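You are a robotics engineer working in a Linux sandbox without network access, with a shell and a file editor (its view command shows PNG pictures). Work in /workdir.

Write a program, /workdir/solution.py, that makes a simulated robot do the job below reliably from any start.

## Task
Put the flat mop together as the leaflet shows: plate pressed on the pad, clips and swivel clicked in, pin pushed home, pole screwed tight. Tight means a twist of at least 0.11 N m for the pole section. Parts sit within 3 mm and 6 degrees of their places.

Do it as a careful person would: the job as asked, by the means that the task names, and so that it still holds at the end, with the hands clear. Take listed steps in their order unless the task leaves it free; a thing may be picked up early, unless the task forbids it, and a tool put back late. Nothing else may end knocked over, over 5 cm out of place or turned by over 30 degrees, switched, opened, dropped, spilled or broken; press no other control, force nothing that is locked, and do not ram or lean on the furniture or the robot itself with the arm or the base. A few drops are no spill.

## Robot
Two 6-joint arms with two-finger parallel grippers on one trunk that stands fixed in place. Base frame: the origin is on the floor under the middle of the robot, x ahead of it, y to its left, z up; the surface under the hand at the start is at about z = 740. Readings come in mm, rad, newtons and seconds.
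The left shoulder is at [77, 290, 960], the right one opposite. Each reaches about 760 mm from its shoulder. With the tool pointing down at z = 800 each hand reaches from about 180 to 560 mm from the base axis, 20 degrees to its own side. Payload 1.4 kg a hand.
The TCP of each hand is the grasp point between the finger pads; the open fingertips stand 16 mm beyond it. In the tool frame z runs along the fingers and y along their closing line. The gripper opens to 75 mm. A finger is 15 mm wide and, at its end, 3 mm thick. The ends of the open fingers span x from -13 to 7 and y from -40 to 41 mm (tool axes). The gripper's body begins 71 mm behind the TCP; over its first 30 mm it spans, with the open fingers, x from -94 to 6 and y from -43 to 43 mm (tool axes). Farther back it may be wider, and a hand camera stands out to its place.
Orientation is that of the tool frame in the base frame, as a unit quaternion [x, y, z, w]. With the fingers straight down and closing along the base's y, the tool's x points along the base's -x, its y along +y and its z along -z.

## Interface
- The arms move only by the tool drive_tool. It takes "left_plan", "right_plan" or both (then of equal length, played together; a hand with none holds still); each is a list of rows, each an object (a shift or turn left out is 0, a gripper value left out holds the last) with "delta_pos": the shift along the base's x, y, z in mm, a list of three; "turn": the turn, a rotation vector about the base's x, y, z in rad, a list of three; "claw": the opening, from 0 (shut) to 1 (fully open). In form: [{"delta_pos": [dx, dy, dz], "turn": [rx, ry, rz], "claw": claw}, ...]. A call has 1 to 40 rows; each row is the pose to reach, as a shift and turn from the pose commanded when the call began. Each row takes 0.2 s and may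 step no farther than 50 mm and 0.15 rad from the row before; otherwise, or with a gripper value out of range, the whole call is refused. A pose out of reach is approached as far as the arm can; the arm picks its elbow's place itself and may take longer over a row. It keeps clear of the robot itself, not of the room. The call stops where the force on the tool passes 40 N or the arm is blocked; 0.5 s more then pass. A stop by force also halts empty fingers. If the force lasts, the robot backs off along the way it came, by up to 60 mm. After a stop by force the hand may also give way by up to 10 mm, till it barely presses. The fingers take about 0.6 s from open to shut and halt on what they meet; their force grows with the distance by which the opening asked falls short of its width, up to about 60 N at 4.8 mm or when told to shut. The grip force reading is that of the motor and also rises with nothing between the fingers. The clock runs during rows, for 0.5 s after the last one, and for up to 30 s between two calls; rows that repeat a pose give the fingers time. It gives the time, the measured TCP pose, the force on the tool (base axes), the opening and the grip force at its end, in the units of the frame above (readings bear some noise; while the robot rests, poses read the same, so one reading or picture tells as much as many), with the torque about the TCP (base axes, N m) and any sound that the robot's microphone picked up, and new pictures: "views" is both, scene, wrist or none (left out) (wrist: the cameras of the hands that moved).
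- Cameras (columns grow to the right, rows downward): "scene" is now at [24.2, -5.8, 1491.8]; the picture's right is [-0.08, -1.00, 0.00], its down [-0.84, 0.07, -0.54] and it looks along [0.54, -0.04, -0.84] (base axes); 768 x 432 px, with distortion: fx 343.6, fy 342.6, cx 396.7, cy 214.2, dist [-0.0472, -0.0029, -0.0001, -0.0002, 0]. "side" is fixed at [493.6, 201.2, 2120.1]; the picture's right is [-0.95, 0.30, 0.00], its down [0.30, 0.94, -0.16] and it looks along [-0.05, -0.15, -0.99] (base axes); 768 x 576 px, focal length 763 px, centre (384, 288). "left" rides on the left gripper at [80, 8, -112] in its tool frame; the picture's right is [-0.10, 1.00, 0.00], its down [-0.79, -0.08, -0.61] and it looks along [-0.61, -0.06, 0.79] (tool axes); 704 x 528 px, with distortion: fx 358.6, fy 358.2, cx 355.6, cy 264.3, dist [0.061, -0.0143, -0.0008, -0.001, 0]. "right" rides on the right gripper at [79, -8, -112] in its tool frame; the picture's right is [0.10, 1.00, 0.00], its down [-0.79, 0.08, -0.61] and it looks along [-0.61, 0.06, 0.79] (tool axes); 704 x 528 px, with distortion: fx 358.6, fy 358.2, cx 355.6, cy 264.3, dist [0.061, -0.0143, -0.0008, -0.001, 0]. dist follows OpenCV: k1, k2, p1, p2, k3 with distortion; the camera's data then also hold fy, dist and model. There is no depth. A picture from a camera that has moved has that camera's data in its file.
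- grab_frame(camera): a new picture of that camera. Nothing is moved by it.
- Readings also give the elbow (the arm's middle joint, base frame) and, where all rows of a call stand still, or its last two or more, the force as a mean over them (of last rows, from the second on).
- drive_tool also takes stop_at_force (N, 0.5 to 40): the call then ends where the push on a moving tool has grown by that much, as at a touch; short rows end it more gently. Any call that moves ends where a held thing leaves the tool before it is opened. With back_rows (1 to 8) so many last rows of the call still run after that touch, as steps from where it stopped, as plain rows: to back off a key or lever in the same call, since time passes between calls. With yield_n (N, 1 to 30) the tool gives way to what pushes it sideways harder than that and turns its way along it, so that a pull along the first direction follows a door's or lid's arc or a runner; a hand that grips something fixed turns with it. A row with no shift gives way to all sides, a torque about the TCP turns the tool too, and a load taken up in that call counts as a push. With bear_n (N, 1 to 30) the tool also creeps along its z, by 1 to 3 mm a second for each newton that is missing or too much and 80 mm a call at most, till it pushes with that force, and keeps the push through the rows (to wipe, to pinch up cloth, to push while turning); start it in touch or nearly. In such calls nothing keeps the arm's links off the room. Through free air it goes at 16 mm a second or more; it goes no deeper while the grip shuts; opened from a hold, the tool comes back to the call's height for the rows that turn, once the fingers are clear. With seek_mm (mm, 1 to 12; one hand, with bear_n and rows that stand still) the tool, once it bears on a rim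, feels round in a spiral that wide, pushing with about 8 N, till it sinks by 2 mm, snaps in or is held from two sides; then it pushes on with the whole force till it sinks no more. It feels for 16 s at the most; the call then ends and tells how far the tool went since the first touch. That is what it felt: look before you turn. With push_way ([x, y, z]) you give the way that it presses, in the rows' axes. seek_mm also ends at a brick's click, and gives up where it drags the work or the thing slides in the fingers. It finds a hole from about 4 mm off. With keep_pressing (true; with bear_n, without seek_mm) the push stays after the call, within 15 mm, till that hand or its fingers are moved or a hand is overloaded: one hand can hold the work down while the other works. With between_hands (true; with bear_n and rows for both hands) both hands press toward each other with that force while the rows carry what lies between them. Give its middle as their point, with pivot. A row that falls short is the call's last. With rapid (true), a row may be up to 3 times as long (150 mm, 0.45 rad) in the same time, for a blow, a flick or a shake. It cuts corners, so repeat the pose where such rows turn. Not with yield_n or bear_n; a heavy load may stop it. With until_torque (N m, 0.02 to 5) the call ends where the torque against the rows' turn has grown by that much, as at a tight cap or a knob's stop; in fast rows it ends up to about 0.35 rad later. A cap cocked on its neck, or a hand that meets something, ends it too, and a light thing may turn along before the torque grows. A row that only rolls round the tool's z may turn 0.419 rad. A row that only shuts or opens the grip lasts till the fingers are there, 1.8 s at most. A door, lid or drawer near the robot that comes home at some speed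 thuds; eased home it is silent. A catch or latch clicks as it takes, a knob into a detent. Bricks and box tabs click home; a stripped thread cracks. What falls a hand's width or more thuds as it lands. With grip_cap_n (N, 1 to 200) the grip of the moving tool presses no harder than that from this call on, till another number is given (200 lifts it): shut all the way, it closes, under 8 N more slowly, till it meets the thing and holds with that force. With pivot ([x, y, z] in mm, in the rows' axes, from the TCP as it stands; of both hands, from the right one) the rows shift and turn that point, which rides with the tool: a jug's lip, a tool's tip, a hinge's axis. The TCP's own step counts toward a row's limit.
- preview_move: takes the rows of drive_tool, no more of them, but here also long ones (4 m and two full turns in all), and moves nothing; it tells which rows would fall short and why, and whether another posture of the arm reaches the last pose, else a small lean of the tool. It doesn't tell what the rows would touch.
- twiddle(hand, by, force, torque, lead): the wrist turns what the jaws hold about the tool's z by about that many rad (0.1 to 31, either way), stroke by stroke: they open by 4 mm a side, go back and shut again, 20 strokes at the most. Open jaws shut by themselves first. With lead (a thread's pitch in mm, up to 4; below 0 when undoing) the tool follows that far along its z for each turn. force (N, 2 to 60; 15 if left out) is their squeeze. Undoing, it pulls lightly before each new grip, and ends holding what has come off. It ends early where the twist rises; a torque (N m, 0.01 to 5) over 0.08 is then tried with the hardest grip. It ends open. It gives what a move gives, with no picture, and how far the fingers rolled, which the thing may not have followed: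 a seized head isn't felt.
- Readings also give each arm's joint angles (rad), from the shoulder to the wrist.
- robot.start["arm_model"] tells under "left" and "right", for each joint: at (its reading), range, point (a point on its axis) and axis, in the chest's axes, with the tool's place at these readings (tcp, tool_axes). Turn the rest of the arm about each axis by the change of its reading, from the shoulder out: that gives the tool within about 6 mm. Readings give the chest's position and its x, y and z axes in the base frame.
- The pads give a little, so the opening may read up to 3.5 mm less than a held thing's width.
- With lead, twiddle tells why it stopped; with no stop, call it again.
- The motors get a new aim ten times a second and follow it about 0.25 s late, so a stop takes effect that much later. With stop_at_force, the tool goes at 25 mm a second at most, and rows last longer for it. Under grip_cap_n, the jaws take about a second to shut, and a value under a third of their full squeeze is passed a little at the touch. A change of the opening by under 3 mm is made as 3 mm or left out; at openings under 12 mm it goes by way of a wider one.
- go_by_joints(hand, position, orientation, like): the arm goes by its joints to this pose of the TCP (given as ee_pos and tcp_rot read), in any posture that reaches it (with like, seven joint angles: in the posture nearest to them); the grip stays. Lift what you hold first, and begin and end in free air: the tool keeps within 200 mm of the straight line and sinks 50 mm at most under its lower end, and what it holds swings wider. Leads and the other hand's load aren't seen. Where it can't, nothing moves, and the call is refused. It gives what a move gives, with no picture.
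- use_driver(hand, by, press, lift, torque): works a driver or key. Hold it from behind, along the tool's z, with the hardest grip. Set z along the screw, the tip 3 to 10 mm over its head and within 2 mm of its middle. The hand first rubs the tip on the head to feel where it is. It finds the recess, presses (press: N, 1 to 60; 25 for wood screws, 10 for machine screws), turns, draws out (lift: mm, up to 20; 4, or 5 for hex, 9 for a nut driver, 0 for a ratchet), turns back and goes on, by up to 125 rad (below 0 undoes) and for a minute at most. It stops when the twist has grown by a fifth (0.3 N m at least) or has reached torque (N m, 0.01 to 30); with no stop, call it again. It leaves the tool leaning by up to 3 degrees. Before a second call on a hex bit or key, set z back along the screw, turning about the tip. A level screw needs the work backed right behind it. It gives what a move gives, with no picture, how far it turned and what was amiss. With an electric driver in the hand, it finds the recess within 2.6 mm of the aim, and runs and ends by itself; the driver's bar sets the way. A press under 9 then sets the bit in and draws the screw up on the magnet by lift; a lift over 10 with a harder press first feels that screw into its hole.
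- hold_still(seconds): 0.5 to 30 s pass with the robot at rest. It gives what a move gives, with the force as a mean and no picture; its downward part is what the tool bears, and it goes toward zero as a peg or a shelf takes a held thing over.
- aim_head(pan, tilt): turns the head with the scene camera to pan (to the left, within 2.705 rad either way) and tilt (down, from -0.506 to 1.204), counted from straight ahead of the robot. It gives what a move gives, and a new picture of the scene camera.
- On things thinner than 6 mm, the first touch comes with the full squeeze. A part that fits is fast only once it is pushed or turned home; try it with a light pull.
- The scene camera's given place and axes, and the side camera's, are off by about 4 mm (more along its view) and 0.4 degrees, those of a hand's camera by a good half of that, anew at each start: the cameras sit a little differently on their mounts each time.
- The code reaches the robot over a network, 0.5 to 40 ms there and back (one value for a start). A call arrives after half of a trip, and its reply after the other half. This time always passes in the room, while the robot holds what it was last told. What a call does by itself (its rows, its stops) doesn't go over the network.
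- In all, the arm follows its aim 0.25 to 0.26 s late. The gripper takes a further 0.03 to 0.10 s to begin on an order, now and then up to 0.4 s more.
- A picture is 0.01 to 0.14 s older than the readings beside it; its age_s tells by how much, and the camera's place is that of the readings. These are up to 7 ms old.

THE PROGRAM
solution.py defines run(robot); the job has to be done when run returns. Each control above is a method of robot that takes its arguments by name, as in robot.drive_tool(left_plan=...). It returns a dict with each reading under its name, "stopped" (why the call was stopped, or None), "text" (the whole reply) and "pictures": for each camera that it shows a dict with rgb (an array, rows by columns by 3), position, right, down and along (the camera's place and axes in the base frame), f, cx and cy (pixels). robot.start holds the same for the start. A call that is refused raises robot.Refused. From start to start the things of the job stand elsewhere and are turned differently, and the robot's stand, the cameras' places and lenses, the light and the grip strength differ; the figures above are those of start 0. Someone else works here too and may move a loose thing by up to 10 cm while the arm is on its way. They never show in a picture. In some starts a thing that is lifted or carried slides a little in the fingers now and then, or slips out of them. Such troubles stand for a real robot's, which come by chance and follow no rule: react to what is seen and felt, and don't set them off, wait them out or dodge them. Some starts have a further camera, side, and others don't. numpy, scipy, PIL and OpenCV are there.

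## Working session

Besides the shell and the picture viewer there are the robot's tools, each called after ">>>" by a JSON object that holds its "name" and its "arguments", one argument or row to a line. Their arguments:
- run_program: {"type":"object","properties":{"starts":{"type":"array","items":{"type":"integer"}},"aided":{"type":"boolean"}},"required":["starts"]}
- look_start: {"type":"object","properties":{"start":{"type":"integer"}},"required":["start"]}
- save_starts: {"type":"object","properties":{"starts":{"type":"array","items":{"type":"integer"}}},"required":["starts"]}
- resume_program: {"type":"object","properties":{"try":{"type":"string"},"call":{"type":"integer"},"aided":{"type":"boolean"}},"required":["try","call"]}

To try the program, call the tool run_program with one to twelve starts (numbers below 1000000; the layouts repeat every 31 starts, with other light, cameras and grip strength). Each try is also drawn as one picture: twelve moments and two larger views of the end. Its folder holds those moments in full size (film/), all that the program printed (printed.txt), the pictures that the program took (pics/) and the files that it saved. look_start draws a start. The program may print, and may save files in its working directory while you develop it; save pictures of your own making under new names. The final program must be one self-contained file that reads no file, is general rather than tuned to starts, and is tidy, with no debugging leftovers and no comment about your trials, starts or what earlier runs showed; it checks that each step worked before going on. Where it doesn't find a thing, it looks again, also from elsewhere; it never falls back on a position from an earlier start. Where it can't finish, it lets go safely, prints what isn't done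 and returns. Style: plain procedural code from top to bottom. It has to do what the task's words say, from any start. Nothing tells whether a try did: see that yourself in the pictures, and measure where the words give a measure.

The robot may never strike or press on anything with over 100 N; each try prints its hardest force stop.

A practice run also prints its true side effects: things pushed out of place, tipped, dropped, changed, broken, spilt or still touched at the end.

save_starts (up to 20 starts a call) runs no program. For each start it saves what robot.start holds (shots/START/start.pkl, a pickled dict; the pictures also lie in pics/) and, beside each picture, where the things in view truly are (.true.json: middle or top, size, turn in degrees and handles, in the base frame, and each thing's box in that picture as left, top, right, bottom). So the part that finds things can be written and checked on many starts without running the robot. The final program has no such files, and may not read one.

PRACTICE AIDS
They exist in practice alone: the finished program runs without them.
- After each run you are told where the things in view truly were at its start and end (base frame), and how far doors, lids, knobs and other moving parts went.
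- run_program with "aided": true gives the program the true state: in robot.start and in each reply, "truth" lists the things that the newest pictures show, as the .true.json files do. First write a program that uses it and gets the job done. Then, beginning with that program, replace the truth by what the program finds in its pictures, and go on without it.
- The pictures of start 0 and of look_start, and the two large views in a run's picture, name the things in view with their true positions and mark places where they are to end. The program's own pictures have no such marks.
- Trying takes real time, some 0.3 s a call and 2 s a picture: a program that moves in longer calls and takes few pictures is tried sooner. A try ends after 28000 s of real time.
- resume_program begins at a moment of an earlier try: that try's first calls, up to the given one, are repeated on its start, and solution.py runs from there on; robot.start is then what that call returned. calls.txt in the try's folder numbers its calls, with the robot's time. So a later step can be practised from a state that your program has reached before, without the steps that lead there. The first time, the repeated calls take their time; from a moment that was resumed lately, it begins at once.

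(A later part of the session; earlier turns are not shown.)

```bash
cd /workdir; cat src/c_plan.py src/d_vision.py
```

```text
# ---------------------------------------------------------------- clearance and routes

SHELF = block((-90, -430, 795), (160, 430, 862))
FIXTURES = [SHELF, block((-40, -40, 860), (40, 40, 1500)), block((900, -900, 0), (1100, 900, 2000))]
CRUISE = 812.0


def hand_balls(hand, opening):
    """Balls (x, y, z, radius) that cover a gripper, in the tool frame. The first 40 are its fingers."""
    rows = ((13.7, 1.6, (-3, 1, 5)), (6, 2.2, (-10, -3, 4.4)), (-4, 3.2, (-17, -10, -3, 3.4)), (-17, 5.5, (-23, -15, -7, 1)),
            (-35, 9, (-31, -17, -2.5)), (-54, 12.5, (-41, -23, -6)))
    balls = [(x, s * (opening / 2 + r), z, r) for s in (-1, 1) for z, r, xs in rows for x in xs]
    wide = max(47, opening / 2 + 25)
    balls += [(x, y * (wide - 14), z, 19) for x in (-80, -56, -32, -8) for y in (-1, -0.33, 0.33, 1) for z in (-78, -90)]
    balls += [(x, s * (wide - 4), -68, 7) for x in (-90, 2) for s in (-1, 1)]
    balls += [(-44, 0, z, 38) for z in (-115, -140, -166)]
    balls += [(87, 8 * SIDE[hand], -120, 28)] + [(x, 6 * SIDE[hand], -128, 14) for x in (58, 34, 10)]
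    return np.array(balls, float)


def load_balls(name, grip):
    """Balls that cover a held part, in the tool frame."""
    points = form_of(name)["core"]
    points = points[np.unique(np.round(points / 10), axis=0, return_index=True)[1]]
    radius = {"pole": 14, "socket": 9}.get(name, 2)
    if name == "pole":
        points = samples((0, 0, 6), (0, 0, 260), 12)
    elif name == "plate":
        drop = PAD_TOP if "pad" in S["seat"] else 0
        points = np.array([(x, y, 2 - drop) for x in np.linspace(-173, 173, 15) for y in np.linspace(-56, 56, 5)])
    return np.column_stack([apply(grip, points), np.full(len(points), radius)])


def arm_balls(hand, q, local):
    """The balls of a gripper and of its arm's links for an array of joint readings."""
    c = calibration(hand)
    shoulder, elbow, pitch, wrist, T = chain(hand, q + joint_error(q, c))
    links = [(pitch + wrist) / 2] + [pitch + (elbow - pitch) * k for k in np.linspace(0, 1, 7)]
    links += [elbow + (shoulder - elbow) * k for k in np.linspace(0.17, 1, 6)]
    centres = np.concatenate([local[:, :3] @ T[:, :3, :3].transpose(0, 2, 1) + T[:, None, :3, 3], np.stack(links, 1)], 1)
    return apply(base_error(hand, c), centres), np.r_[local[:, 3], 46, 46, [36] * 5, 50, [36] * 5, 45]


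def obstacles(skip=()):
    found = [(s["planes"], s["points"]) for s in FIXTURES]
    for name, T in S["at"].items():
        if name not in skip and not ("plate" in skip and name in S["seat"]):
            for s in form_of(name)["solids"]:
                N = s["planes"][:, :3] @ T[:3, :3].T
                found.append((np.column_stack([N, s["planes"][:, 3] - N @ T[:3, 3]]), apply(T, s["points"])))
    return found


def gaps(centres, radii, things, near=45.0):
    """The least distance between each set of balls and some convex things, up to `near`."""
    least = np.full(len(centres), near)
    low, high = (centres - radii[:, None]).min(1) - near, (centres + radii[:, None]).max(1) + near
    for planes, points in things:
        close = np.flatnonzero((low < points.max(0)).all(1) & (high > points.min(0)).all(1))
        if len(close):
            d = (centres[close].astype(np.float32) @ planes[:, :3].T.astype(np.float32) + planes[:, 3].astype(np.float32)).max(2)
            least[close] = np.minimum(least[close], (d - radii).min(1))
    return least


def ball_gaps(a, radii_a, b, radii_b):
    d2 = (a * a).sum(-1)[..., None] + (b * b).sum(-1)[..., None, :] - 2 * a @ np.swapaxes(b, -1, -2)
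    return (np.sqrt(np.maximum(d2, 0)) - radii_a[:, None] - radii_b).min((-1, -2))


def clearance(hand, q, opening, load=None, skip=(), floor=TABLE, alone=False):
    """How far an arm and its load stay from everything else, for an array of joint readings."""
    q = np.atleast_2d(q)
    local = hand_balls(hand, opening)
    count = len(local)
    if load is not None:
        local, skip = np.vstack([local, load_balls(*load)]), (*skip, load[0])
    centres, radii = arm_balls(hand, q, local)
    moving, bulky = slice(0, -5), np.r_[40:count]
    least = np.minimum(gaps(centres[:, moving], radii[moving], obstacles(skip)), (centres[..., 2] - radii).min(1) - floor)
    column = arm_base(hand) + calibration(hand)[:3] - np.outer((0, 40, 80), UP)
    own = np.concatenate([centres[:, -5:], np.broadcast_to(column, (len(q), 3, 3))], 1)
    least = np.minimum(least, ball_gaps(centres[:, :len(local)], radii[:len(local)], own, np.r_[radii[-5:], 45, 45, 45]))
    if not alone:
        other = OTHER[hand]
        theirs, their_radii = arm_balls(other, S["q"][other][None], hand_balls(other, S["opening"][other])[::-2])
        close = np.flatnonzero(ball_gaps(centres[:, bulky[-7:]], radii[bulky[-7:]], theirs[0], their_radii) < 330)
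        least[close] = np.minimum(least[close], ball_gaps(centres[close], radii, theirs[0], their_radii) - 4)
    return least


def between(a, b, step=0.03):
    return np.linspace(a, b, max(2, math.ceil(np.abs((b - a) * (1, 1, 1, 0.7, 0.6, 0.5)).max() / step) + 1))


def straight(hand, A, B, step=8.0):
    """The joint readings along a straight line of the tool, or None."""
    d = twist(B, A)
    n = math.ceil(max(1, np.linalg.norm(d[:3]) / step, np.linalg.norm(d[3:]) / 0.05))
    q, ok = joints_for(hand, np.array([nudged(A, d * k / n) for k in range(n + 1)]), 0.0)
    return q if ok.all() and np.abs(np.diff(q, axis=0)).max() < 0.3 else None


def connect(a, b, free, tries):
    """Corner postures of a free way from a to b (two trees grown toward each other), or None."""
    if free(between(a, b)).all():
        return [a, b]
    trees = [([a], [-1]), ([b], [-1])]
    for attempt in range(tries):
        goal = np.clip(a + (b - a) * S["rng"].random() + S["rng"].normal(0, 0.25 + 0.6 * attempt / tries, 6), Q_LOW + 0.1, Q_HIGH - 0.1)
        goal[2] = max(goal[2], 0.6)
        arrived = False
        for nodes, parents in trees[::1 if attempt % 2 else -1]:
            nearest = int(np.linalg.norm(np.array(nodes) - goal, axis=1).argmin())
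            way = between(nodes[nearest], goal)
            count = int(np.cumprod(free(way)).sum())
            arrived = count == len(way)
            if count < 2 or (count < 5 and not arrived):
                arrived = False
                break
            goal = way[count - 1 if arrived else count - 3]
            nodes.append(goal)
            parents.append(nearest)
        if arrived:
            halves = []
            for nodes, parents in trees:
                chain_ = [len(nodes) - 1]
                for _ in nodes:
                    if parents[chain_[-1]] >= 0:
                        chain_.append(parents[chain_[-1]])
                halves.append([nodes[k] for k in chain_])
            corners, kept, at = halves[0][::-1] + halves[1][1:], [a], 0
            for _ in corners:
                if at < len(corners) - 1:
                    at = next(k for k in range(len(corners) - 1, at, -1) if k == at + 1 or free(between(corners[at], corners[k])).all())
                    kept.append(corners[at])
            return kept
    return None


def route(hand, goal, opening):
    """Joint readings along a clear way to a posture: up, across above the loose parts, and down again."""
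    start, load = S["q"][hand], S["load"][hand]

    def room(q, floor=TABLE):
        return clearance(hand, q, opening, load, floor=floor)

    def rise(q):
        T, least = tool_at(hand, q), min(6.0, room(q)[0]) - 1.5
        local = np.vstack([hand_balls(hand, opening)] + ([load_balls(*load)] if load else []))
        missing = CRUISE + 14 - (apply(T, local[:, :3])[:, 2] - local[:, 3]).min()
        for way in (UP, -T[:3, 2], unit(UP + 0.5 * EX), unit(UP - 0.5 * T[:3, 2] * (1, 1, 0))):
            up = straight(hand, T, shifted(T, way * max(missing, 0) / max(way[2], 0.5)))
            if up is not None and room(up).min() > least:
                return up
        return q[None]

    direct = between(start, goal)
    if np.linalg.norm(tool_at(hand, direct)[:, :3, 3] - tool_at(hand, goal)[:3, 3], axis=1).max() < 90:
        gap = room(direct)
        if gap.min() > min(10.0, gap[0] - 1, gap[-1] - 1):
            return direct
    up, down = rise(start), rise(goal)[::-1]
    for a, b, floor, margin, tries in ((up, down, CRUISE - 12, 22, 40), (up, down, CRUISE - 12, 10, 80), (up, down, TABLE, 10, 150),
                                       (start[None], goal[None], TABLE, 6, 250)):
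        ends = np.array([a[-1], b[0]])
        spare = room(ends, floor)

        def free(q):
            slack = np.minimum(spare, margin) - 1 + 25 * np.linalg.norm(q[:, None] - ends, axis=2)
            return room(q, floor) > np.minimum(margin, slack.min(1))

        corners = connect(ends[0], ends[1], free, tries) if spare.min() > -3 or floor == TABLE else None
        if corners:
            return np.vstack([a] + [between(p, r) for p, r in zip(corners, corners[1:])] + [b])
    raise Trouble(f"no clear way for the {hand} arm")


# ---------------------------------------------------------------- pictures and edge fitting


def camera_pose(picture):
    U, _, V = np.linalg.svd(np.column_stack([picture["right"], picture["down"], picture["along"]]))
    return pose(U @ V, picture["position"])


def make_view(picture):
    rgb = picture["rgb"].astype(np.float32)
    return {"rgb": rgb, "T": camera_pose(picture), "f": np.array([picture["f"], picture.get("fy", picture["f"])]),
            "c": np.array([picture["cx"], picture["cy"]]), "dist": np.array(picture.get("dist", np.zeros(5)), float),
            "free": np.ones(rgb.shape[:2], np.uint8)}


def project(view, points):
    X = apply(inv(view["T"]), points)
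    z = np.maximum(X[:, 2], 1.0)
    x, y = np.clip(X[:, 0] / z, -1.8, 1.8), np.clip(X[:, 1] / z, -1.8, 1.8)
    k1, k2, p1, p2, _ = view["dist"]
    r2 = np.minimum(x * x + y * y, 2.5)
    g = 1 + r2 * (k1 + k2 * r2)
    return np.column_stack([x * g + 2 * p1 * x * y + p2 * (r2 + 2 * x * x),
                            y * g + 2 * p2 * x * y + p1 * (r2 + 2 * y * y)]) * view["f"] + view["c"]


def rays(view, uv):
    K = np.array([[view["f"][0], 0, view["c"][0]], [0, view["f"][1], view["c"][1]], [0, 0, 1]])
    n = cv2.undistortPoints(np.asarray(uv, float).reshape(-1, 1, 2), K, view["dist"])[:, 0]
    return np.column_stack([n, np.ones(len(n))]) @ view["T"][:3, :3].T


def on_level(view, uv, z):
    d = rays(view, uv)
    return view["T"][:3, 3] + d * ((z - view["T"][2, 3]) / np.minimum(d[:, 2], -0.02))[:, None]


def crosses(solids, eye, points, grow, far):
    """Which of the rays from the eye through the points meet a solid before `far` (1 at the point)."""
    hit = np.zeros(len(points), bool)
    for s in solids:
        N = s["planes"][:, :3]
        rate = (points - eye) @ N.T
        rate[np.abs(rate) < 1e-9] = 1e-9
        t = -(N @ eye + s["planes"][:, 3] - grow) / rate
        enter = np.where(rate < 0, t, 0).max(1)
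        hit |= enter < np.minimum(np.where(rate > 0, t, np.inf).min(1), far)
    return hit


def visible_edges(view, form, T, others=()):
    """The edge samples of a shape that a view can show: points, pixels, outward pixel normals, kinds."""
    eye = apply(inv(T), view["T"][:3, 3])
    kind, sight = form["kind"], eye - form["core"]
    sight /= np.linalg.norm(sight, axis=1)[:, None]
    f1, f2 = (sight * form["n1"]).sum(1), (sight * form["n2"]).sum(1)
    out = np.cross(form["tangent"], sight)
    length = np.linalg.norm(out, axis=1)
    out /= np.maximum(length, 1e-6)[:, None]
    way = np.where(kind[:, None] == RIM, form["n2"], form["n1"] + form["n2"])
    out[(kind != BARREL) & ((out * way).sum(1) < 0)] *= -1
    keep = (length > 0.2) & np.where(kind == RIM, f1 > 0.2, (kind == BARREL) | (f1 * f2 < 0))
    index = np.flatnonzero(keep)
    P, out = (form["core"] + out * form["radius"][:, None])[index], out[index]
    ok = ~crosses(form["solids"], eye, P, -0.35, 1.0)
    ok &= (kind[index] == RIM) | ~crosses(form["solids"], eye, P + 1.2 * out, 0.0, 9.0)
    X = apply(T, P)
    for other, U in others:
        back = inv(U)
        ok &= ~crosses(other["solids"], apply(back, view["T"][:3, 3]), apply(back, X), 0.3, 0.99)
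    uv = project(view, X)
    h, w = view["free"].shape
    ok &= (uv > 4).all(1) & (uv < (w - 5, h - 5)).all(1) & ((X - view["T"][:3, 3]) @ view["T"][:3, 2] > 30)
    ok[ok] = view["free"][uv[ok, 1].round().astype(int), uv[ok, 0].round().astype(int)] > 0
    X, uv, index = X[ok], uv[ok], index[ok]
    t = project(view, X + 0.1 * form["tangent"][index] @ T[:3, :3].T) - uv
    normal = t[:, ::-1] * (1, -1) / np.maximum(np.linalg.norm(t, axis=1), 1e-9)[:, None]
    normal *= np.sign(((project(view, X + 0.1 * out[ok] @ T[:3, :3].T) - uv) * normal).sum(1))[:, None]
    return X, uv, normal, kind[index], index


def tint(rgb):
    """How far a colour leans to blue-green (above 0) or to red (below 0), whatever its brightness."""
    cool = (rgb[..., 1] + rgb[..., 2]) / 2
    return (cool - rgb[..., 0]) / (cool + rgb[..., 0] + 12)


TINTS = {"teal": (0.17, 1.0), "grey": (-0.01, 0.13), "red": (-1.0, -0.28), "white": (-0.02, 0.2), "wood": (-0.35, -0.14),
         "paper": (-0.05, 0.06), "dark": (-0.1, 0.15)}


def find_edges(view, colour, uv, normal, kind, reach):
    """For each sample the offset of the best edge along its normal (px), and that edge's quality (0 to 1)."""
    s = np.arange(-reach - 3.0, reach + 3.01, 0.5)
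    along = normal[:, ::-1] * (1, -1)
    grid = (uv[:, None] + normal[:, None] * s[None, :, None]).astype(np.float32)
    profile = sum(cv2.remap(view["rgb"], grid + (k * along[:, None]).astype(np.float32), None, cv2.INTER_LINEAR,
                            borderMode=cv2.BORDER_REPLICATE) for k in (-1.5, -0.5, 0.5, 1.5)) / 4
    n = len(s)
    inside, outside = profile[:, 1:n - 9], profile[:, 9:n - 1]
    step = profile[:, 3:n - 7] - profile[:, 7:n - 3]
    light = (inside.mean(2) + outside.mean(2)) / 2 + 15
    low, high = TINTS[colour]
    own = tint(inside)
    belongs = np.exp(-(np.maximum(0, np.maximum(low - own, own - high)) / 0.05) ** 2)
    change = own - tint(outside)
    if colour == "teal":
        change = np.maximum(change, 0)
    hue_step = ((step[..., 1] + step[..., 2]) / 2 - step[..., 0]) / light * np.sign(change)
    outline = np.maximum(hue_step, 0) * np.clip(np.abs(change) / 0.08, 0, 1)
    response = np.where((kind == RIM)[:, None], np.maximum(step.mean(2) / light * (-1 if colour == "dark" else 1), 0), outline)
    mid = response[:, 1:-1]
    peak = (mid >= response[:, :-2]) & (mid > response[:, 2:])
    at = s[6:n - 6]
    strength = mid * belongs[:, 1:-1] * peak
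    best = (np.sqrt(strength) * np.exp(-0.7 * (at / reach) ** 2)).argmax(1)
    rows = np.arange(len(uv))
    a, b, c = (response[rows, best + k] for k in range(3))
    offset = at[best] + 0.25 * np.clip((a - c) / np.minimum(a - 2 * b + c, -1e-6), -1, 1)
    return offset, np.clip((strength[rows, best] - 0.035) / 0.07, 0, 1)


def belief(mm, degrees, R=None):
    """The information matrix for these uncertainties along and about the axes R."""
    W = np.diag(1 / np.r_[np.ones(3) * mm, np.radians(np.ones(3) * degrees)] ** 2)
    B = np.kron(np.eye(2), np.eye(3) if R is None else R)
    return B @ W @ B.T


def edge_jacobian(view, X, normal, origin):
    C = apply(inv(view["T"]), X)
    g = np.column_stack([normal, -(normal * C[:, :2]).sum(1) / C[:, 2]]) * (view["f"][0] / C[:, 2:])
    g = g @ view["T"][:3, :3].T
    return np.hstack([g, np.cross(X - origin, g)])


def body(pieces, T, prior, start=None):
    """Something to fit: shapes with their poses in a common frame, where that frame is expected and how surely."""
    return {"pieces": pieces, "T": T, "prior": prior, "start": T if start is None else start}


def fit(views, bodies, others=(), reaches=(10, 7, 5, 3, 2, 2)):
    """Fit the poses of some bodies to the edges in some views; a view with a "loose" prior may shift as well.

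    Gives for each body its pose, the share and number of its edge samples that were met, and its covariance.
    """
    origin, count = pose(None, bodies[0]["T"][:3, 3]), len(bodies)
    expected, poses = [b["T"] for b in bodies] + [origin] * len(views), [b["start"] for b in bodies] + [origin] * len(views)
    prior = block_diag(*[b["prior"] for b in bodies], *[view.get("loose", belief(0.01, 0.001)) for view in views])
    for reach in reaches:
        J, offset, quality, owner = [np.zeros((0, len(prior)))], [np.zeros(0)], [np.zeros(0)], [np.zeros(0)]
        placed = [(k, form, poses[k] @ seat) for k, b in enumerate(bodies) for form, seat in b["pieces"]]
        for j, view in enumerate(views, count):
            view = dict(view, T=poses[j] @ inv(origin) @ view["T"])
            for k, form, T in placed:
                X, uv, normal, kind, _ = visible_edges(view, form, T, list(others) + [p[1:] for p in placed if p[2] is not T])
                if len(X):
                    o, w = find_edges(view, form["colour"], uv, normal, kind, min(reach, view.get("reach", 99)))
                    rows = np.zeros((len(X), len(prior)))
                    rows[:, 6 * k:6 * k + 6] = edge_jacobian(view, X, normal, poses[k][:3, 3])
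                    rows[:, 6 * j:6 * j + 6] = -edge_jacobian(view, X, normal, poses[j][:3, 3])
                    J, offset, quality, owner = J + [rows], offset + [o], quality + [w], owner + [np.full(len(X), k)]
        J, offset, quality, owner = np.vstack(J), np.concatenate(offset), np.concatenate(quality), np.concatenate(owner)
        away, d = np.concatenate([twist(T, T0) for T, T0 in zip(poses, expected)]), np.zeros(len(prior))
        for scale in np.geomspace(0.6 * reach, max(0.5, 0.15 * reach), 5):
            w = quality / (1 + ((offset - J @ d) / scale) ** 2) ** 2 / max(1.0, 0.3 * reach) ** 2
            H = J.T @ (J * w[:, None])
            d = np.linalg.solve(H + prior, J.T @ (w * offset) - prior @ away)
        poses = [nudged(T, d[6 * k:6 * k + 6]) for k, T in enumerate(poses)]
    good, C = quality * np.exp(-0.5 * ((offset - J @ d) / 0.8) ** 2), np.linalg.inv(H + prior)
    return [{"T": poses[k], "score": good[owner == k].sum() / max(12, (owner == k).sum()), "count": good[owner == k].sum(),
             "cov": C[6 * k:6 * k + 6, 6 * k:6 * k + 6], "info": H[6 * k:6 * k + 6, 6 * k:6 * k + 6]} for k in range(count)]


def fit_one(view, form, T, prior, others=(), reaches=(10, 7, 5, 3, 2, 2), start=None):
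    return fit([view], [body([(form, np.eye(4))], T, prior, start)], others, reaches)[0]
```

```bash
cd /workdir; cat src/e_robot.py src/f_see.py
```

```text
# ---------------------------------------------------------------- moving the arms
# The arms are commanded by joint angles, which are turned into rows of the nominal tool pose.


def call(control, **arguments):
    reply = getattr(S["robot"], control)(**arguments)
    take_readings(reply)
    return reply


def read_pose(reply, hand):
    return pose(Rotation.from_quat(reply[hand + "_tcp_rot"]).as_matrix(), reply[hand + "_ee_pos"])


def take_readings(reply):
    for hand in HANDS:
        if hand + "_ee_pos" in reply:
            S["read"][hand] = read_pose(reply, hand)
            S["q"][hand] = (np.delete(reply[hand + "_joint angles"], 2) + nominal_joints(hand, S["read"][hand])[0]) / 2
            S["opening"][hand] = reply[hand + "_opening"]
            S["force"][hand] = np.array(reply[hand + "_contact_force"])
            S["torque"][hand] = np.array(reply[hand + "_wrist_torque"])
            if S["load"][hand]:
                put(S["load"][hand][0], tool(hand) @ S["load"][hand][1])
    S["sounds"] += [str(value) for key, value in reply.items() if "sound" in key or "heard" in key]


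def put(name, T):
    """Note where a thing is; what sits on the plate goes with it."""
    S["at"][name] = T
    if name == "plate":
        for part, seat in S["seat"].items():
            S["at"][part] = T @ seat


def holder_of(name):
    return next((hand for hand in HANDS if S["load"][hand] and S["load"][hand][0] == name), None)


def tool(hand):
    return tool_at(hand, S["q"][hand])


def send(plans, **options):
    """Play joint rows {hand: (rows, opening)}; an opening of None holds the grip."""
    length = max(len(rows) for rows, _ in plans.values())
    for first in range(0, length, 40):
        arguments, ends = {}, {}
        for hand, (rows, opening) in plans.items():
            part = np.asarray(rows)[np.minimum(np.arange(first, min(first + 40, length)), len(rows) - 1)]
            steps = [twist(T, S["aim"][hand]) for T in chain(hand, part)[4]]
            grip = {} if opening is None else {"claw": float(np.clip(opening / 75, 0, 1))}
            arguments[hand + "_plan"] = [{"delta_pos": d[:3].tolist(), "turn": d[3:].tolist(), **grip} for d in steps]
            ends[hand] = part[-1]
        reply = call("drive_tool", **arguments, **options)
        short = [str(value) for key, value in reply.items() if "out of reach" in key]
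        for hand in plans:
            S["cmd"][hand] = S["q"][hand] if reply["stopped"] or short else ends[hand]
            S["aim"][hand] = chain(hand, S["cmd"][hand])[4]
        if reply["stopped"] or short:
            raise Trouble(reply["stopped"] or short[0])


def timed(hand, path, speed):
    """Rows that follow a joint path from the present command at `speed` mm a row, easing in and out."""
    path = np.vstack([S["cmd"][hand], path])
    path = np.vstack([between(a, b, 0.02) for a, b in zip(path, path[1:])])
    T = chain(hand, path)[4]
    turn = np.arccos(np.clip((np.einsum("nij,nij->n", T[1:, :3, :3], T[:-1, :3, :3]) - 1) / 2, -1, 1))
    cost = np.maximum(np.linalg.norm(np.diff(T[:, :3, 3], axis=0), axis=1) / speed, turn / min(0.14, speed / 250))
    length = np.r_[0, np.cumsum(np.maximum(cost, np.abs(np.diff(path, axis=0)).max(1) / 0.16) + 1e-9)]
    n = math.ceil(length[-1] + 1.5)
    pace = np.minimum(1, 0.4 * np.minimum(np.arange(1, n + 1), np.arange(n, 0, -1)))
    if pace.sum() < length[-1]:
        pace = np.insert(pace, n // 2, 1.0)
    at = np.cumsum(pace) * length[-1] / pace.sum()
    return np.column_stack([np.interp(at, length, path[:, j]) for j in range(6)])


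def follow(hand, path, speed=40.0, opening=None, rest=0):
    rows = timed(hand, path, speed)
    send({hand: (np.vstack([rows] + [rows[-1]] * rest), opening)})


PARK = np.array([-1.5, -0.25, 1.5, 1.25, math.pi / 2, 0.0])


def park(hand):
    S["busy"].discard(hand)
    if np.abs(S["q"][hand] - PARK).max() > 0.1:
        follow(hand, route(hand, PARK, S["opening"][hand]), 42.0)


def travel(hand, goal, opening=None):
    """Go to a posture by a clear way; the other arm makes room first, unless it has work there."""
    if OTHER[hand] not in S["busy"]:
        park(OTHER[hand])
    path = route(hand, goal, max(S["opening"][hand], opening or 0))
    follow(hand, path + S["bias"][hand], 28.0 if S["load"][hand] else 42.0, opening, rest=1)
    note_lag(hand, path[max(0, len(path) - 4)])
    if np.linalg.norm(tool(hand)[:3, 3] - tool_at(hand, goal)[:3, 3]) > 25:
        raise Trouble(f"the {hand} arm didn't get to its place")


def note_lag(hand, before):
    """Split the joints' lag behind their command into friction, which opposes the last motion, and a steady bias."""
    lag, moved = S["cmd"][hand] - S["q"][hand], S["q"][hand] - before
    bias = np.where(np.abs(moved) > 0.0007, lag - np.sign(moved) * FRICTION, np.clip(S["bias"][hand], lag - FRICTION, lag + FRICTION))
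    S["bias"][hand] = np.clip(bias, -0.05, 0.05)


def leading(hand, path):
    """Commands that make the joints follow a path in spite of their friction."""
    lag, rows = S["cmd"][hand] - S["q"][hand] - S["bias"][hand], []
    for step, q in zip(np.diff(np.vstack([S["q"][hand], path]), axis=0), path):
        lag = np.where(np.abs(step) > 0.0004, np.sign(step) * FRICTION, lag)
        rows.append(q + S["bias"][hand] + lag)
    return np.array(rows)


def posture(hand, T):
    q, ok = joints_for(hand, T, 0.0)
    if not ok:
        raise Trouble(f"out of the {hand} arm's reach")
    return q


def miss(hand, T):
    d = twist(T, tool(hand))
    return np.linalg.norm(np.r_[d[:3], 50 * d[3:]])


def slide(hand, T, speed=10.0, opening=None, free=True):
    """Move the tool along a straight line; in free air the joints' lag is learnt on the way."""
    path = straight(hand, tool(hand), T, speed)
    if path is None:
        raise Trouble(f"no straight way for the {hand} arm")
    if len(path) > 2:
        path = np.insert(path, -1, 0.3 * path[-2] + 0.7 * path[-1], axis=0)
    rows = leading(hand, path[1:])
    send({hand: (np.vstack([rows, rows[-1]]), opening)})
    if free:
        if miss(hand, T) > 14:
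            raise Trouble(f"something is in the {hand} hand's way")
        note_lag(hand, path[max(0, len(path) - 4)])


def reach(hand, T, tolerance=0.7, tries=4, speed=10.0):
    """Bring the tool to a pose in free air, correcting by the readings."""
    for _ in range(tries):
        if miss(hand, T) < tolerance:
            break
        slide(hand, T, speed)
    return miss(hand, T)


def set_grip(hand, opening):
    send({hand: (np.array([S["cmd"][hand]] * 3), opening)})


def lean(hand, T, force, moment=(0, 0, 0), ramp=4.0, hold=2):
    """The rows that ask for a pose and, on top of it, a push (N) and a twist (N m) at the tool's point."""
    q = posture(hand, T)
    give = jacobian(hand, q).T @ np.r_[np.asarray(force) / 1000, moment] / STIFFNESS
    goal = np.clip(q + S["bias"][hand] + give + np.clip(give, -FRICTION, FRICTION), Q_LOW + 0.005, Q_HIGH - 0.005)
    A, B = chain(hand, np.array([S["cmd"][hand], goal]))[4]
    d = twist(B, A)
    count = math.ceil(max(1, np.linalg.norm(d[:3]) / (2 * ramp), np.linalg.norm(d[3:]) / (0.015 * ramp)))
    return np.vstack([np.linspace(S["cmd"][hand], goal, count + 1)[1:]] + [goal] * hold)


def press(hand, T, force, moment=(0, 0, 0), ramp=4.0, hold=2):
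    send({hand: (lean(hand, T, force, moment, ramp, hold), None)})


def clear_the_view():
    """Raise both hands above everything and swing the arms out to the sides."""
    for stage in ("up", "out"):
        plans = {}
        for hand in HANDS:
            T = tool(hand)
            if stage == "up":
                out = unit((T[:3, 3] - arm_base(hand)) * (1, 1, 0))
                goal = turned(shifted(T, UP * (1085 - T[2, 3])), np.cross(out, UP) * 0.6, T[:3, 3] * (1, 1, 0) + 1085 * UP)
                d = twist(goal, T)
                path = joints_for(hand, np.array([nudged(T, d * np.r_[[k] * 3, [k ** 1.5] * 3]) for k in np.linspace(0.1, 1, 10)]))[0]
                path = np.clip(path, Q_LOW + 0.02, Q_HIGH - 0.02)
            else:
                path = [np.r_[S["q"][hand][0], PARK[1:]], PARK]
            plans[hand] = (timed(hand, path, 40.0), 75.0)
        send(plans)


def begin(robot):
    degree = math.radians(1)
    mean = np.r_[0, 0, 0, np.array([0, -0.3, 0, 0.35, 0.3, 0, 0, 0, 0.03, 0.02, 0.7]) * degree]
    spread = np.diag(np.r_[1, 1, 1, np.array([0.2, 0.3, 0.6, 0.5, 0.5, 2.5, 2.5, 2, 0.03, 0.06, 0.2]) * degree] ** 2)
    shared = np.diag(np.r_[10, 10, 1.5, np.zeros(11)] ** 2)
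    S.clear()
    S.update(robot=robot, at={}, seat={}, sounds=[], seen=set(), busy=set(), rng=np.random.default_rng(0), table=(pose(None, (450, 0, TABLE)), np.array([200.0, 450.0])),
             x=np.r_[mean, mean, 0, 0, 0], P=block_diag(np.block([[spread + shared, shared], [shared, spread + shared]]), np.eye(3)),
             **{key: {} for key in ("read", "q", "opening", "force", "torque", "gain", "mount", "used")},
             load=dict.fromkeys(HANDS), bias={hand: np.zeros(6) for hand in HANDS})
    take_readings(robot.start)
    S["aim"], S["cmd"] = dict(S["read"]), dict(S["q"])
    for hand in HANDS:
        S["mount"][hand] = inv(S["read"][hand]) @ camera_pose(robot.start["pictures"][hand])


# ---------------------------------------------------------------- looking

TAN = np.array([138.0, 130.0, 105.0])
TALL = ("leaflet", "pole", "socket", "holder")


def polygons(view, point_sets):
    return [cv2.convexHull(project(view, points).astype(np.float32))[:, 0] for points in point_sets
            if ((points - view["T"][:3, 3]) @ view["T"][:3, 2]).max() > 20]


def paint(size, outlines, grow=0):
    image = np.zeros(size, np.uint8)
    for outline in outlines:
        cv2.fillConvexPoly(image, np.round(outline * 8).astype(np.int32), 1, cv2.LINE_8, 3)
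    return cv2.dilate(image, np.ones((2 * grow + 1,) * 2, np.uint8)) > 0


def silhouette(view, names, grow):
    sets = [apply(S["at"][name], s["points"]) for name in names if name in S["at"] for s in form_of(name)["solids"]]
    return paint(view["free"].shape, polygons(view, sets), grow)


def hide_robot(view, camera):
    """Mark what the robot's own parts cover in a view."""
    for hand in HANDS:
        sets = [apply(tool(hand), piece) for piece in gripper_pieces(hand, S["opening"][hand])]
        view["free"][paint(view["free"].shape, polygons(view, sets), 3 if hand == camera else 6)] = 0
        if hand != camera:
            centres, radii = (a[0][40:] if a.ndim > 1 else a[40:] for a in arm_balls(hand, S["q"][hand][None], hand_balls(hand, 75)))
            depth = (centres - view["T"][:3, 3]) @ view["T"][:3, 2]
            for uv, radius, z in zip(project(view, centres), radii, depth):
                if z > 40:
                    cv2.circle(view["free"], (round(uv[0]), round(uv[1])), round((radius + 4) * view["f"][0] / z), 0, -1)
    if camera == "scene":
        rim_ = samples((162, -432, 862), (162, 432, 862), 50)
        outline = np.round(project(view, np.vstack([rim_, (-60, 432, 862), (-60, -432, 862)]))).astype(np.int32)
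        cv2.fillPoly(view["free"], [outline], 0)


def table_margin(points):
    """How far inside the table's outline these points lie."""
    T, half = S["table"]
    return (half - np.abs(apply(inv(T), points)[..., :2])).min(-1)


def balance(view, camera):
    """Take the camera's colour cast and brightness out, by the table's colour, and sort the pixels by colour."""
    h, w = view["free"].shape
    grid = np.mgrid[4:w:8, 4:h:8].reshape(2, -1).T
    bare = (view["free"] > 0) & ~silhouette(view, S["at"], 4)
    grid = grid[bare[grid[:, 1], grid[:, 0]] & (table_margin(on_level(view, grid, TABLE)) > 20)]
    L = np.log(view["rgb"][grid[:, 1], grid[:, 0]] + 1)
    gain = S["gain"].get(camera, np.ones(3))
    for width in (0.09,) if camera in S["gain"] else (0.16, 0.07):
        d = L + np.log(gain / TAN)
        tan = (np.abs(d - d[:, 1:2]).max(1) < width) & (d[:, 1] > -1)
        if tan.sum() > 60:
            gain = S["gain"][camera] = gain / np.exp(np.median(d[tan], axis=0))
    view["rgb"] *= gain.astype(np.float32)
    L = np.log((cv2.GaussianBlur(view["rgb"], (0, 0), 0.6 if camera == "scene" else 1.0) + 4) / (TAN + 4))
    red, blue, light = L[..., 0] - L[..., 1], L[..., 2] - L[..., 1], L[..., 1]
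    pale = (blue > 0.13) & (red > -0.33) & (red < 0.1)
    view["is"] = {"teal": (red <= -0.33) & (blue > 0.1), "red": red > 0.38, "wood": (red > 0.09) & (blue < -0.07),
                  "grey": pale & (light < 0.12) & (light > -1.1), "white": pale & (light > -0.05),
                  "table": (np.abs(red) < 0.08) & (np.abs(blue) < 0.06) & (light > -0.5)}
    bright = cv2.findContours(((blue > 0.08) & (light > 0.28)).astype(np.uint8), cv2.RETR_EXTERNAL, cv2.CHAIN_APPROX_SIMPLE)[0]
    view["is"]["paper"] = cv2.drawContours(np.zeros((h, w), np.uint8), bright, -1, 1, -1) > 0
    view["light"] = light
    return view


def head_view():
    view = make_view(call("grab_frame", camera="scene")["pictures"]["scene"])
    hide_robot(view, "scene")
    return dict(balance(view, "scene"), reach=5)


def hand_view(hand):
    picture = call("grab_frame", camera=hand)["pictures"][hand]
    view = dict(make_view(picture), T=tool(hand) @ S["mount"][hand], hand=hand)
    hide_robot(view, hand)
    return balance(view, hand)


def find_table(view):
    """The table's top as a rectangle, from the pixels of its colour."""
    count, labels, stats, _ = cv2.connectedComponentsWithStats(
        cv2.morphologyEx((view["is"]["table"] & (view["free"] > 0)).astype(np.uint8), cv2.MORPH_OPEN, np.ones((9, 9))))
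    if count < 2:
        raise Trouble("the table isn't in sight")
    points = on_level(view, np.argwhere(labels == 1 + stats[1:, 4].argmax())[:, ::-1], TABLE)
    centre, size, angle = cv2.minAreaRect(points[:, :2].astype(np.float32))
    S["table"] = pose(spin(2, math.radians(angle)), (*centre, TABLE)), np.array(size) / 2


def support_at(point, name):
    """The height of what a thing would rest on here."""
    tops = [TABLE]
    for other, half, top in (("pad", (175, 57), PAD_TOP), ("plate", (165, 47), PLATE_TOP)):
        if other in S["at"] and name not in (other, "pad", "leaflet", "holder") and not holder_of(other):
            if (np.abs(apply(inv(S["at"][other]), point)[:2]) < half).all():
                tops.append(S["at"][other][2, 3] + top)
    return max(tops)


def resting(name, R, point):
    """The pose of a thing that rests, turned like this, with its middle over a point."""
    upright_pole = name == "pole" and R[2, 2] > 0.9
    height = (TABLE + 12 if upright_pole else support_at(point, name)) + foot_of(name, R)
    return pose(R, np.r_[(point - R @ middle_of(name))[:2], height])


def surroundings(*names):
    return [(form_of(name), T) for name, T in S["at"].items() if name not in names]


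def candidates(view, name, near=None, within=150.0, rests=None, apart=()):
    """Poses at which a thing's silhouette matches the pixels of its colour, the best first, with their scores."""
    form, known = form_of(name), [other for other in S["at"] if other != name and other not in apart]
    own = view["is"][form["colour"]].copy()
    alike = [other for other in known if form_of(other)["colour"] == form["colour"] or other in ("leaflet", "pole")]
    grow = 3 if "hand" not in view else 7
    unknown = (view["free"] == 0) | (own & silhouette(view, alike, grow)) | silhouette(view, set(known) & set(TALL), 0)
    if form["colour"] in ("grey", "teal"):
        edging = silhouette(view, [other for other in known if other in ("pad", "plate", "socket")], grow)
        dark = view["light"] < np.median(view["light"][edging]) - 0.4 if edging.any() else own
        solid = cv2.morphologyEx(own.astype(np.uint8), cv2.MORPH_OPEN, np.ones((2 * grow - 1,) * 2)) > 0
        own &= ~edging | (solid & dark if form["colour"] == "grey" else solid)
    own &= ~unknown
    count, labels, stats, centres = cv2.connectedComponentsWithStats(own.astype(np.uint8))
    anchor = form["painted"][0]["points"].mean(0) if name in ("pole", "leaflet") else middle_of(name)
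    found = []
    for k in 1 + np.argsort(-stats[1:, 4])[:14]:
        for order, rest in enumerate(RESTS.get(kind_of(name), [np.eye(3)])[:rests]):
            half_turn = abs(rest[2, 2]) > 0.99 and name not in ("pin", "leaflet")
            yaws = np.arange(0, math.pi if half_turn else 2 * math.pi, math.radians(7.5 if name in ("plate", "pad") else 15))
            yaws = np.radians(np.arange(-130, -49, 5)) if name == "leaflet" else yaws[:1] if name == "pole" and half_turn else yaws
            for yaw in yaws:
                match = match_silhouette(view, name, spin(2, yaw) @ rest, anchor, centres[k], stats[k, 4], own, unknown, near, within)
                if match is None:
                    break
                found.append((match[0] - 0.03 * order, match[1], k))
    return sorted(found, key=lambda f: -f[0])


def match_silhouette(view, name, R, anchor, pixel, area, own, unknown, near, within):
    T = resting(name, R, on_level(view, [pixel], TABLE + 15)[0])
    for _ in range(2):
        spot = apply(T, anchor)
        T = resting(name, R, apply(T, middle_of(name)) + on_level(view, [pixel], spot[2])[0] - spot)
    middle = apply(T, middle_of(name))
    if table_margin(middle) < -40 or (near is not None and np.linalg.norm((middle - near)[:2]) > within):
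        return None
    outlines = polygons(view, [apply(T, s["points"]) for s in form_of(name)["painted"]])
    size = sum(cv2.contourArea(outline) for outline in outlines)
    if not outlines or not 0.1 * size < area < 12 * size:
        return None
    scale = min(1.0, 26 / math.sqrt(size))
    rim_, slack = 3, max(4, round(0.5 * math.sqrt(size) * scale))
    low = np.floor(np.vstack(outlines).min(0) * scale) - rim_ - 1
    width, height = (np.ceil(np.vstack(outlines).max(0) * scale) + rim_ + 2 - low).astype(int)
    shapes = [(outline * scale - low) * 3 + 1 for outline in outlines]
    inside, around = (cv2.resize(paint((3 * height, 3 * width), shapes, grow).astype(np.float32), (width, height),
                                 interpolation=cv2.INTER_AREA) for grow in (0, 3 * rim_))
    M = np.array([[scale, 0, slack - low[0]], [0, scale, slack - low[1]]])
    hits, blind = (cv2.warpAffine(mask.view(np.uint8), M, (width + 2 * slack, height + 2 * slack), flags=cv2.INTER_NEAREST,
                                  borderValue=border).astype(np.float32) for mask, border in ((own, 0), (unknown, 1)))
    score = (cv2.matchTemplate(hits, 3 * inside - around, cv2.TM_CCORR) + 1.3 * cv2.matchTemplate(blind, inside, cv2.TM_CCORR)) / inside.sum() - 1
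    _, best, _, where = cv2.minMaxLoc(score)
    spot = apply(T, anchor)
    moved = on_level(view, project(view, spot[None]) + (np.array(where) - slack) / scale, spot[2])[0]
    return best, resting(name, R, middle + moved - spot)


def search(view, name, near=None, within=150.0, rests=None, apart=()):
    """Find a thing in a view: the best few silhouettes are fitted to the edges, and the best fit is given."""
    close, best = "hand" in view, None
    found = candidates(view, name, near, within, rests, apart)
    for match, T, _ in [f for f in found[:6 if close else 3] if f[0] > max(0.05, found[0][0] - 0.25)]:
        for lean in (0.8, 15) if close and kind_of(name) in ("socket", "clip", "fork", "pin") else (0.8,) if close else (0.2,):
            prior = belief((12, 12, max(lean / 2, 2 if close else 1)), (lean, lean, 12))
            reaches = (14, 10, 7, 5, 3, 2, 2) if close else (5, 4, 3, 2, 2)
            result = fit_one(view, form_of(name), T, prior, surroundings(name, *apart), reaches)
            result.update(match=match, merit=result["score"] + (0.4 if close else 1.5) * match - 0.1 * (lean > 1))
            if best is None or result["merit"] > best["merit"]:
                best = result
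            if result["score"] > 0.75:
                break
    return best


def survey(view, names):
    """Find these things in a view of the head's camera, the big ones first. Gives those that weren't found."""
    before = {name: S["at"].pop(name) for name in names if name in S["at"]}
    for name in ("leaflet", "plate", "pad", "holder", "pole", "socket", "pin", "fork", "clip1", "clip2"):
        for rests in (1, None) if name in names else ():
            result = search(view, name, rests=rests)
            if result and result["match"] > (0.55 if rests == 1 and kind_of(name) in RESTS else 0.15):
                S["at"][name] = result["T"]
                break
        S.setdefault('dbg', {})[name] = name in names and result and (round(result['match'], 2), round(result['score'], 2))
    return [name for name in names if name not in S["at"]]
```

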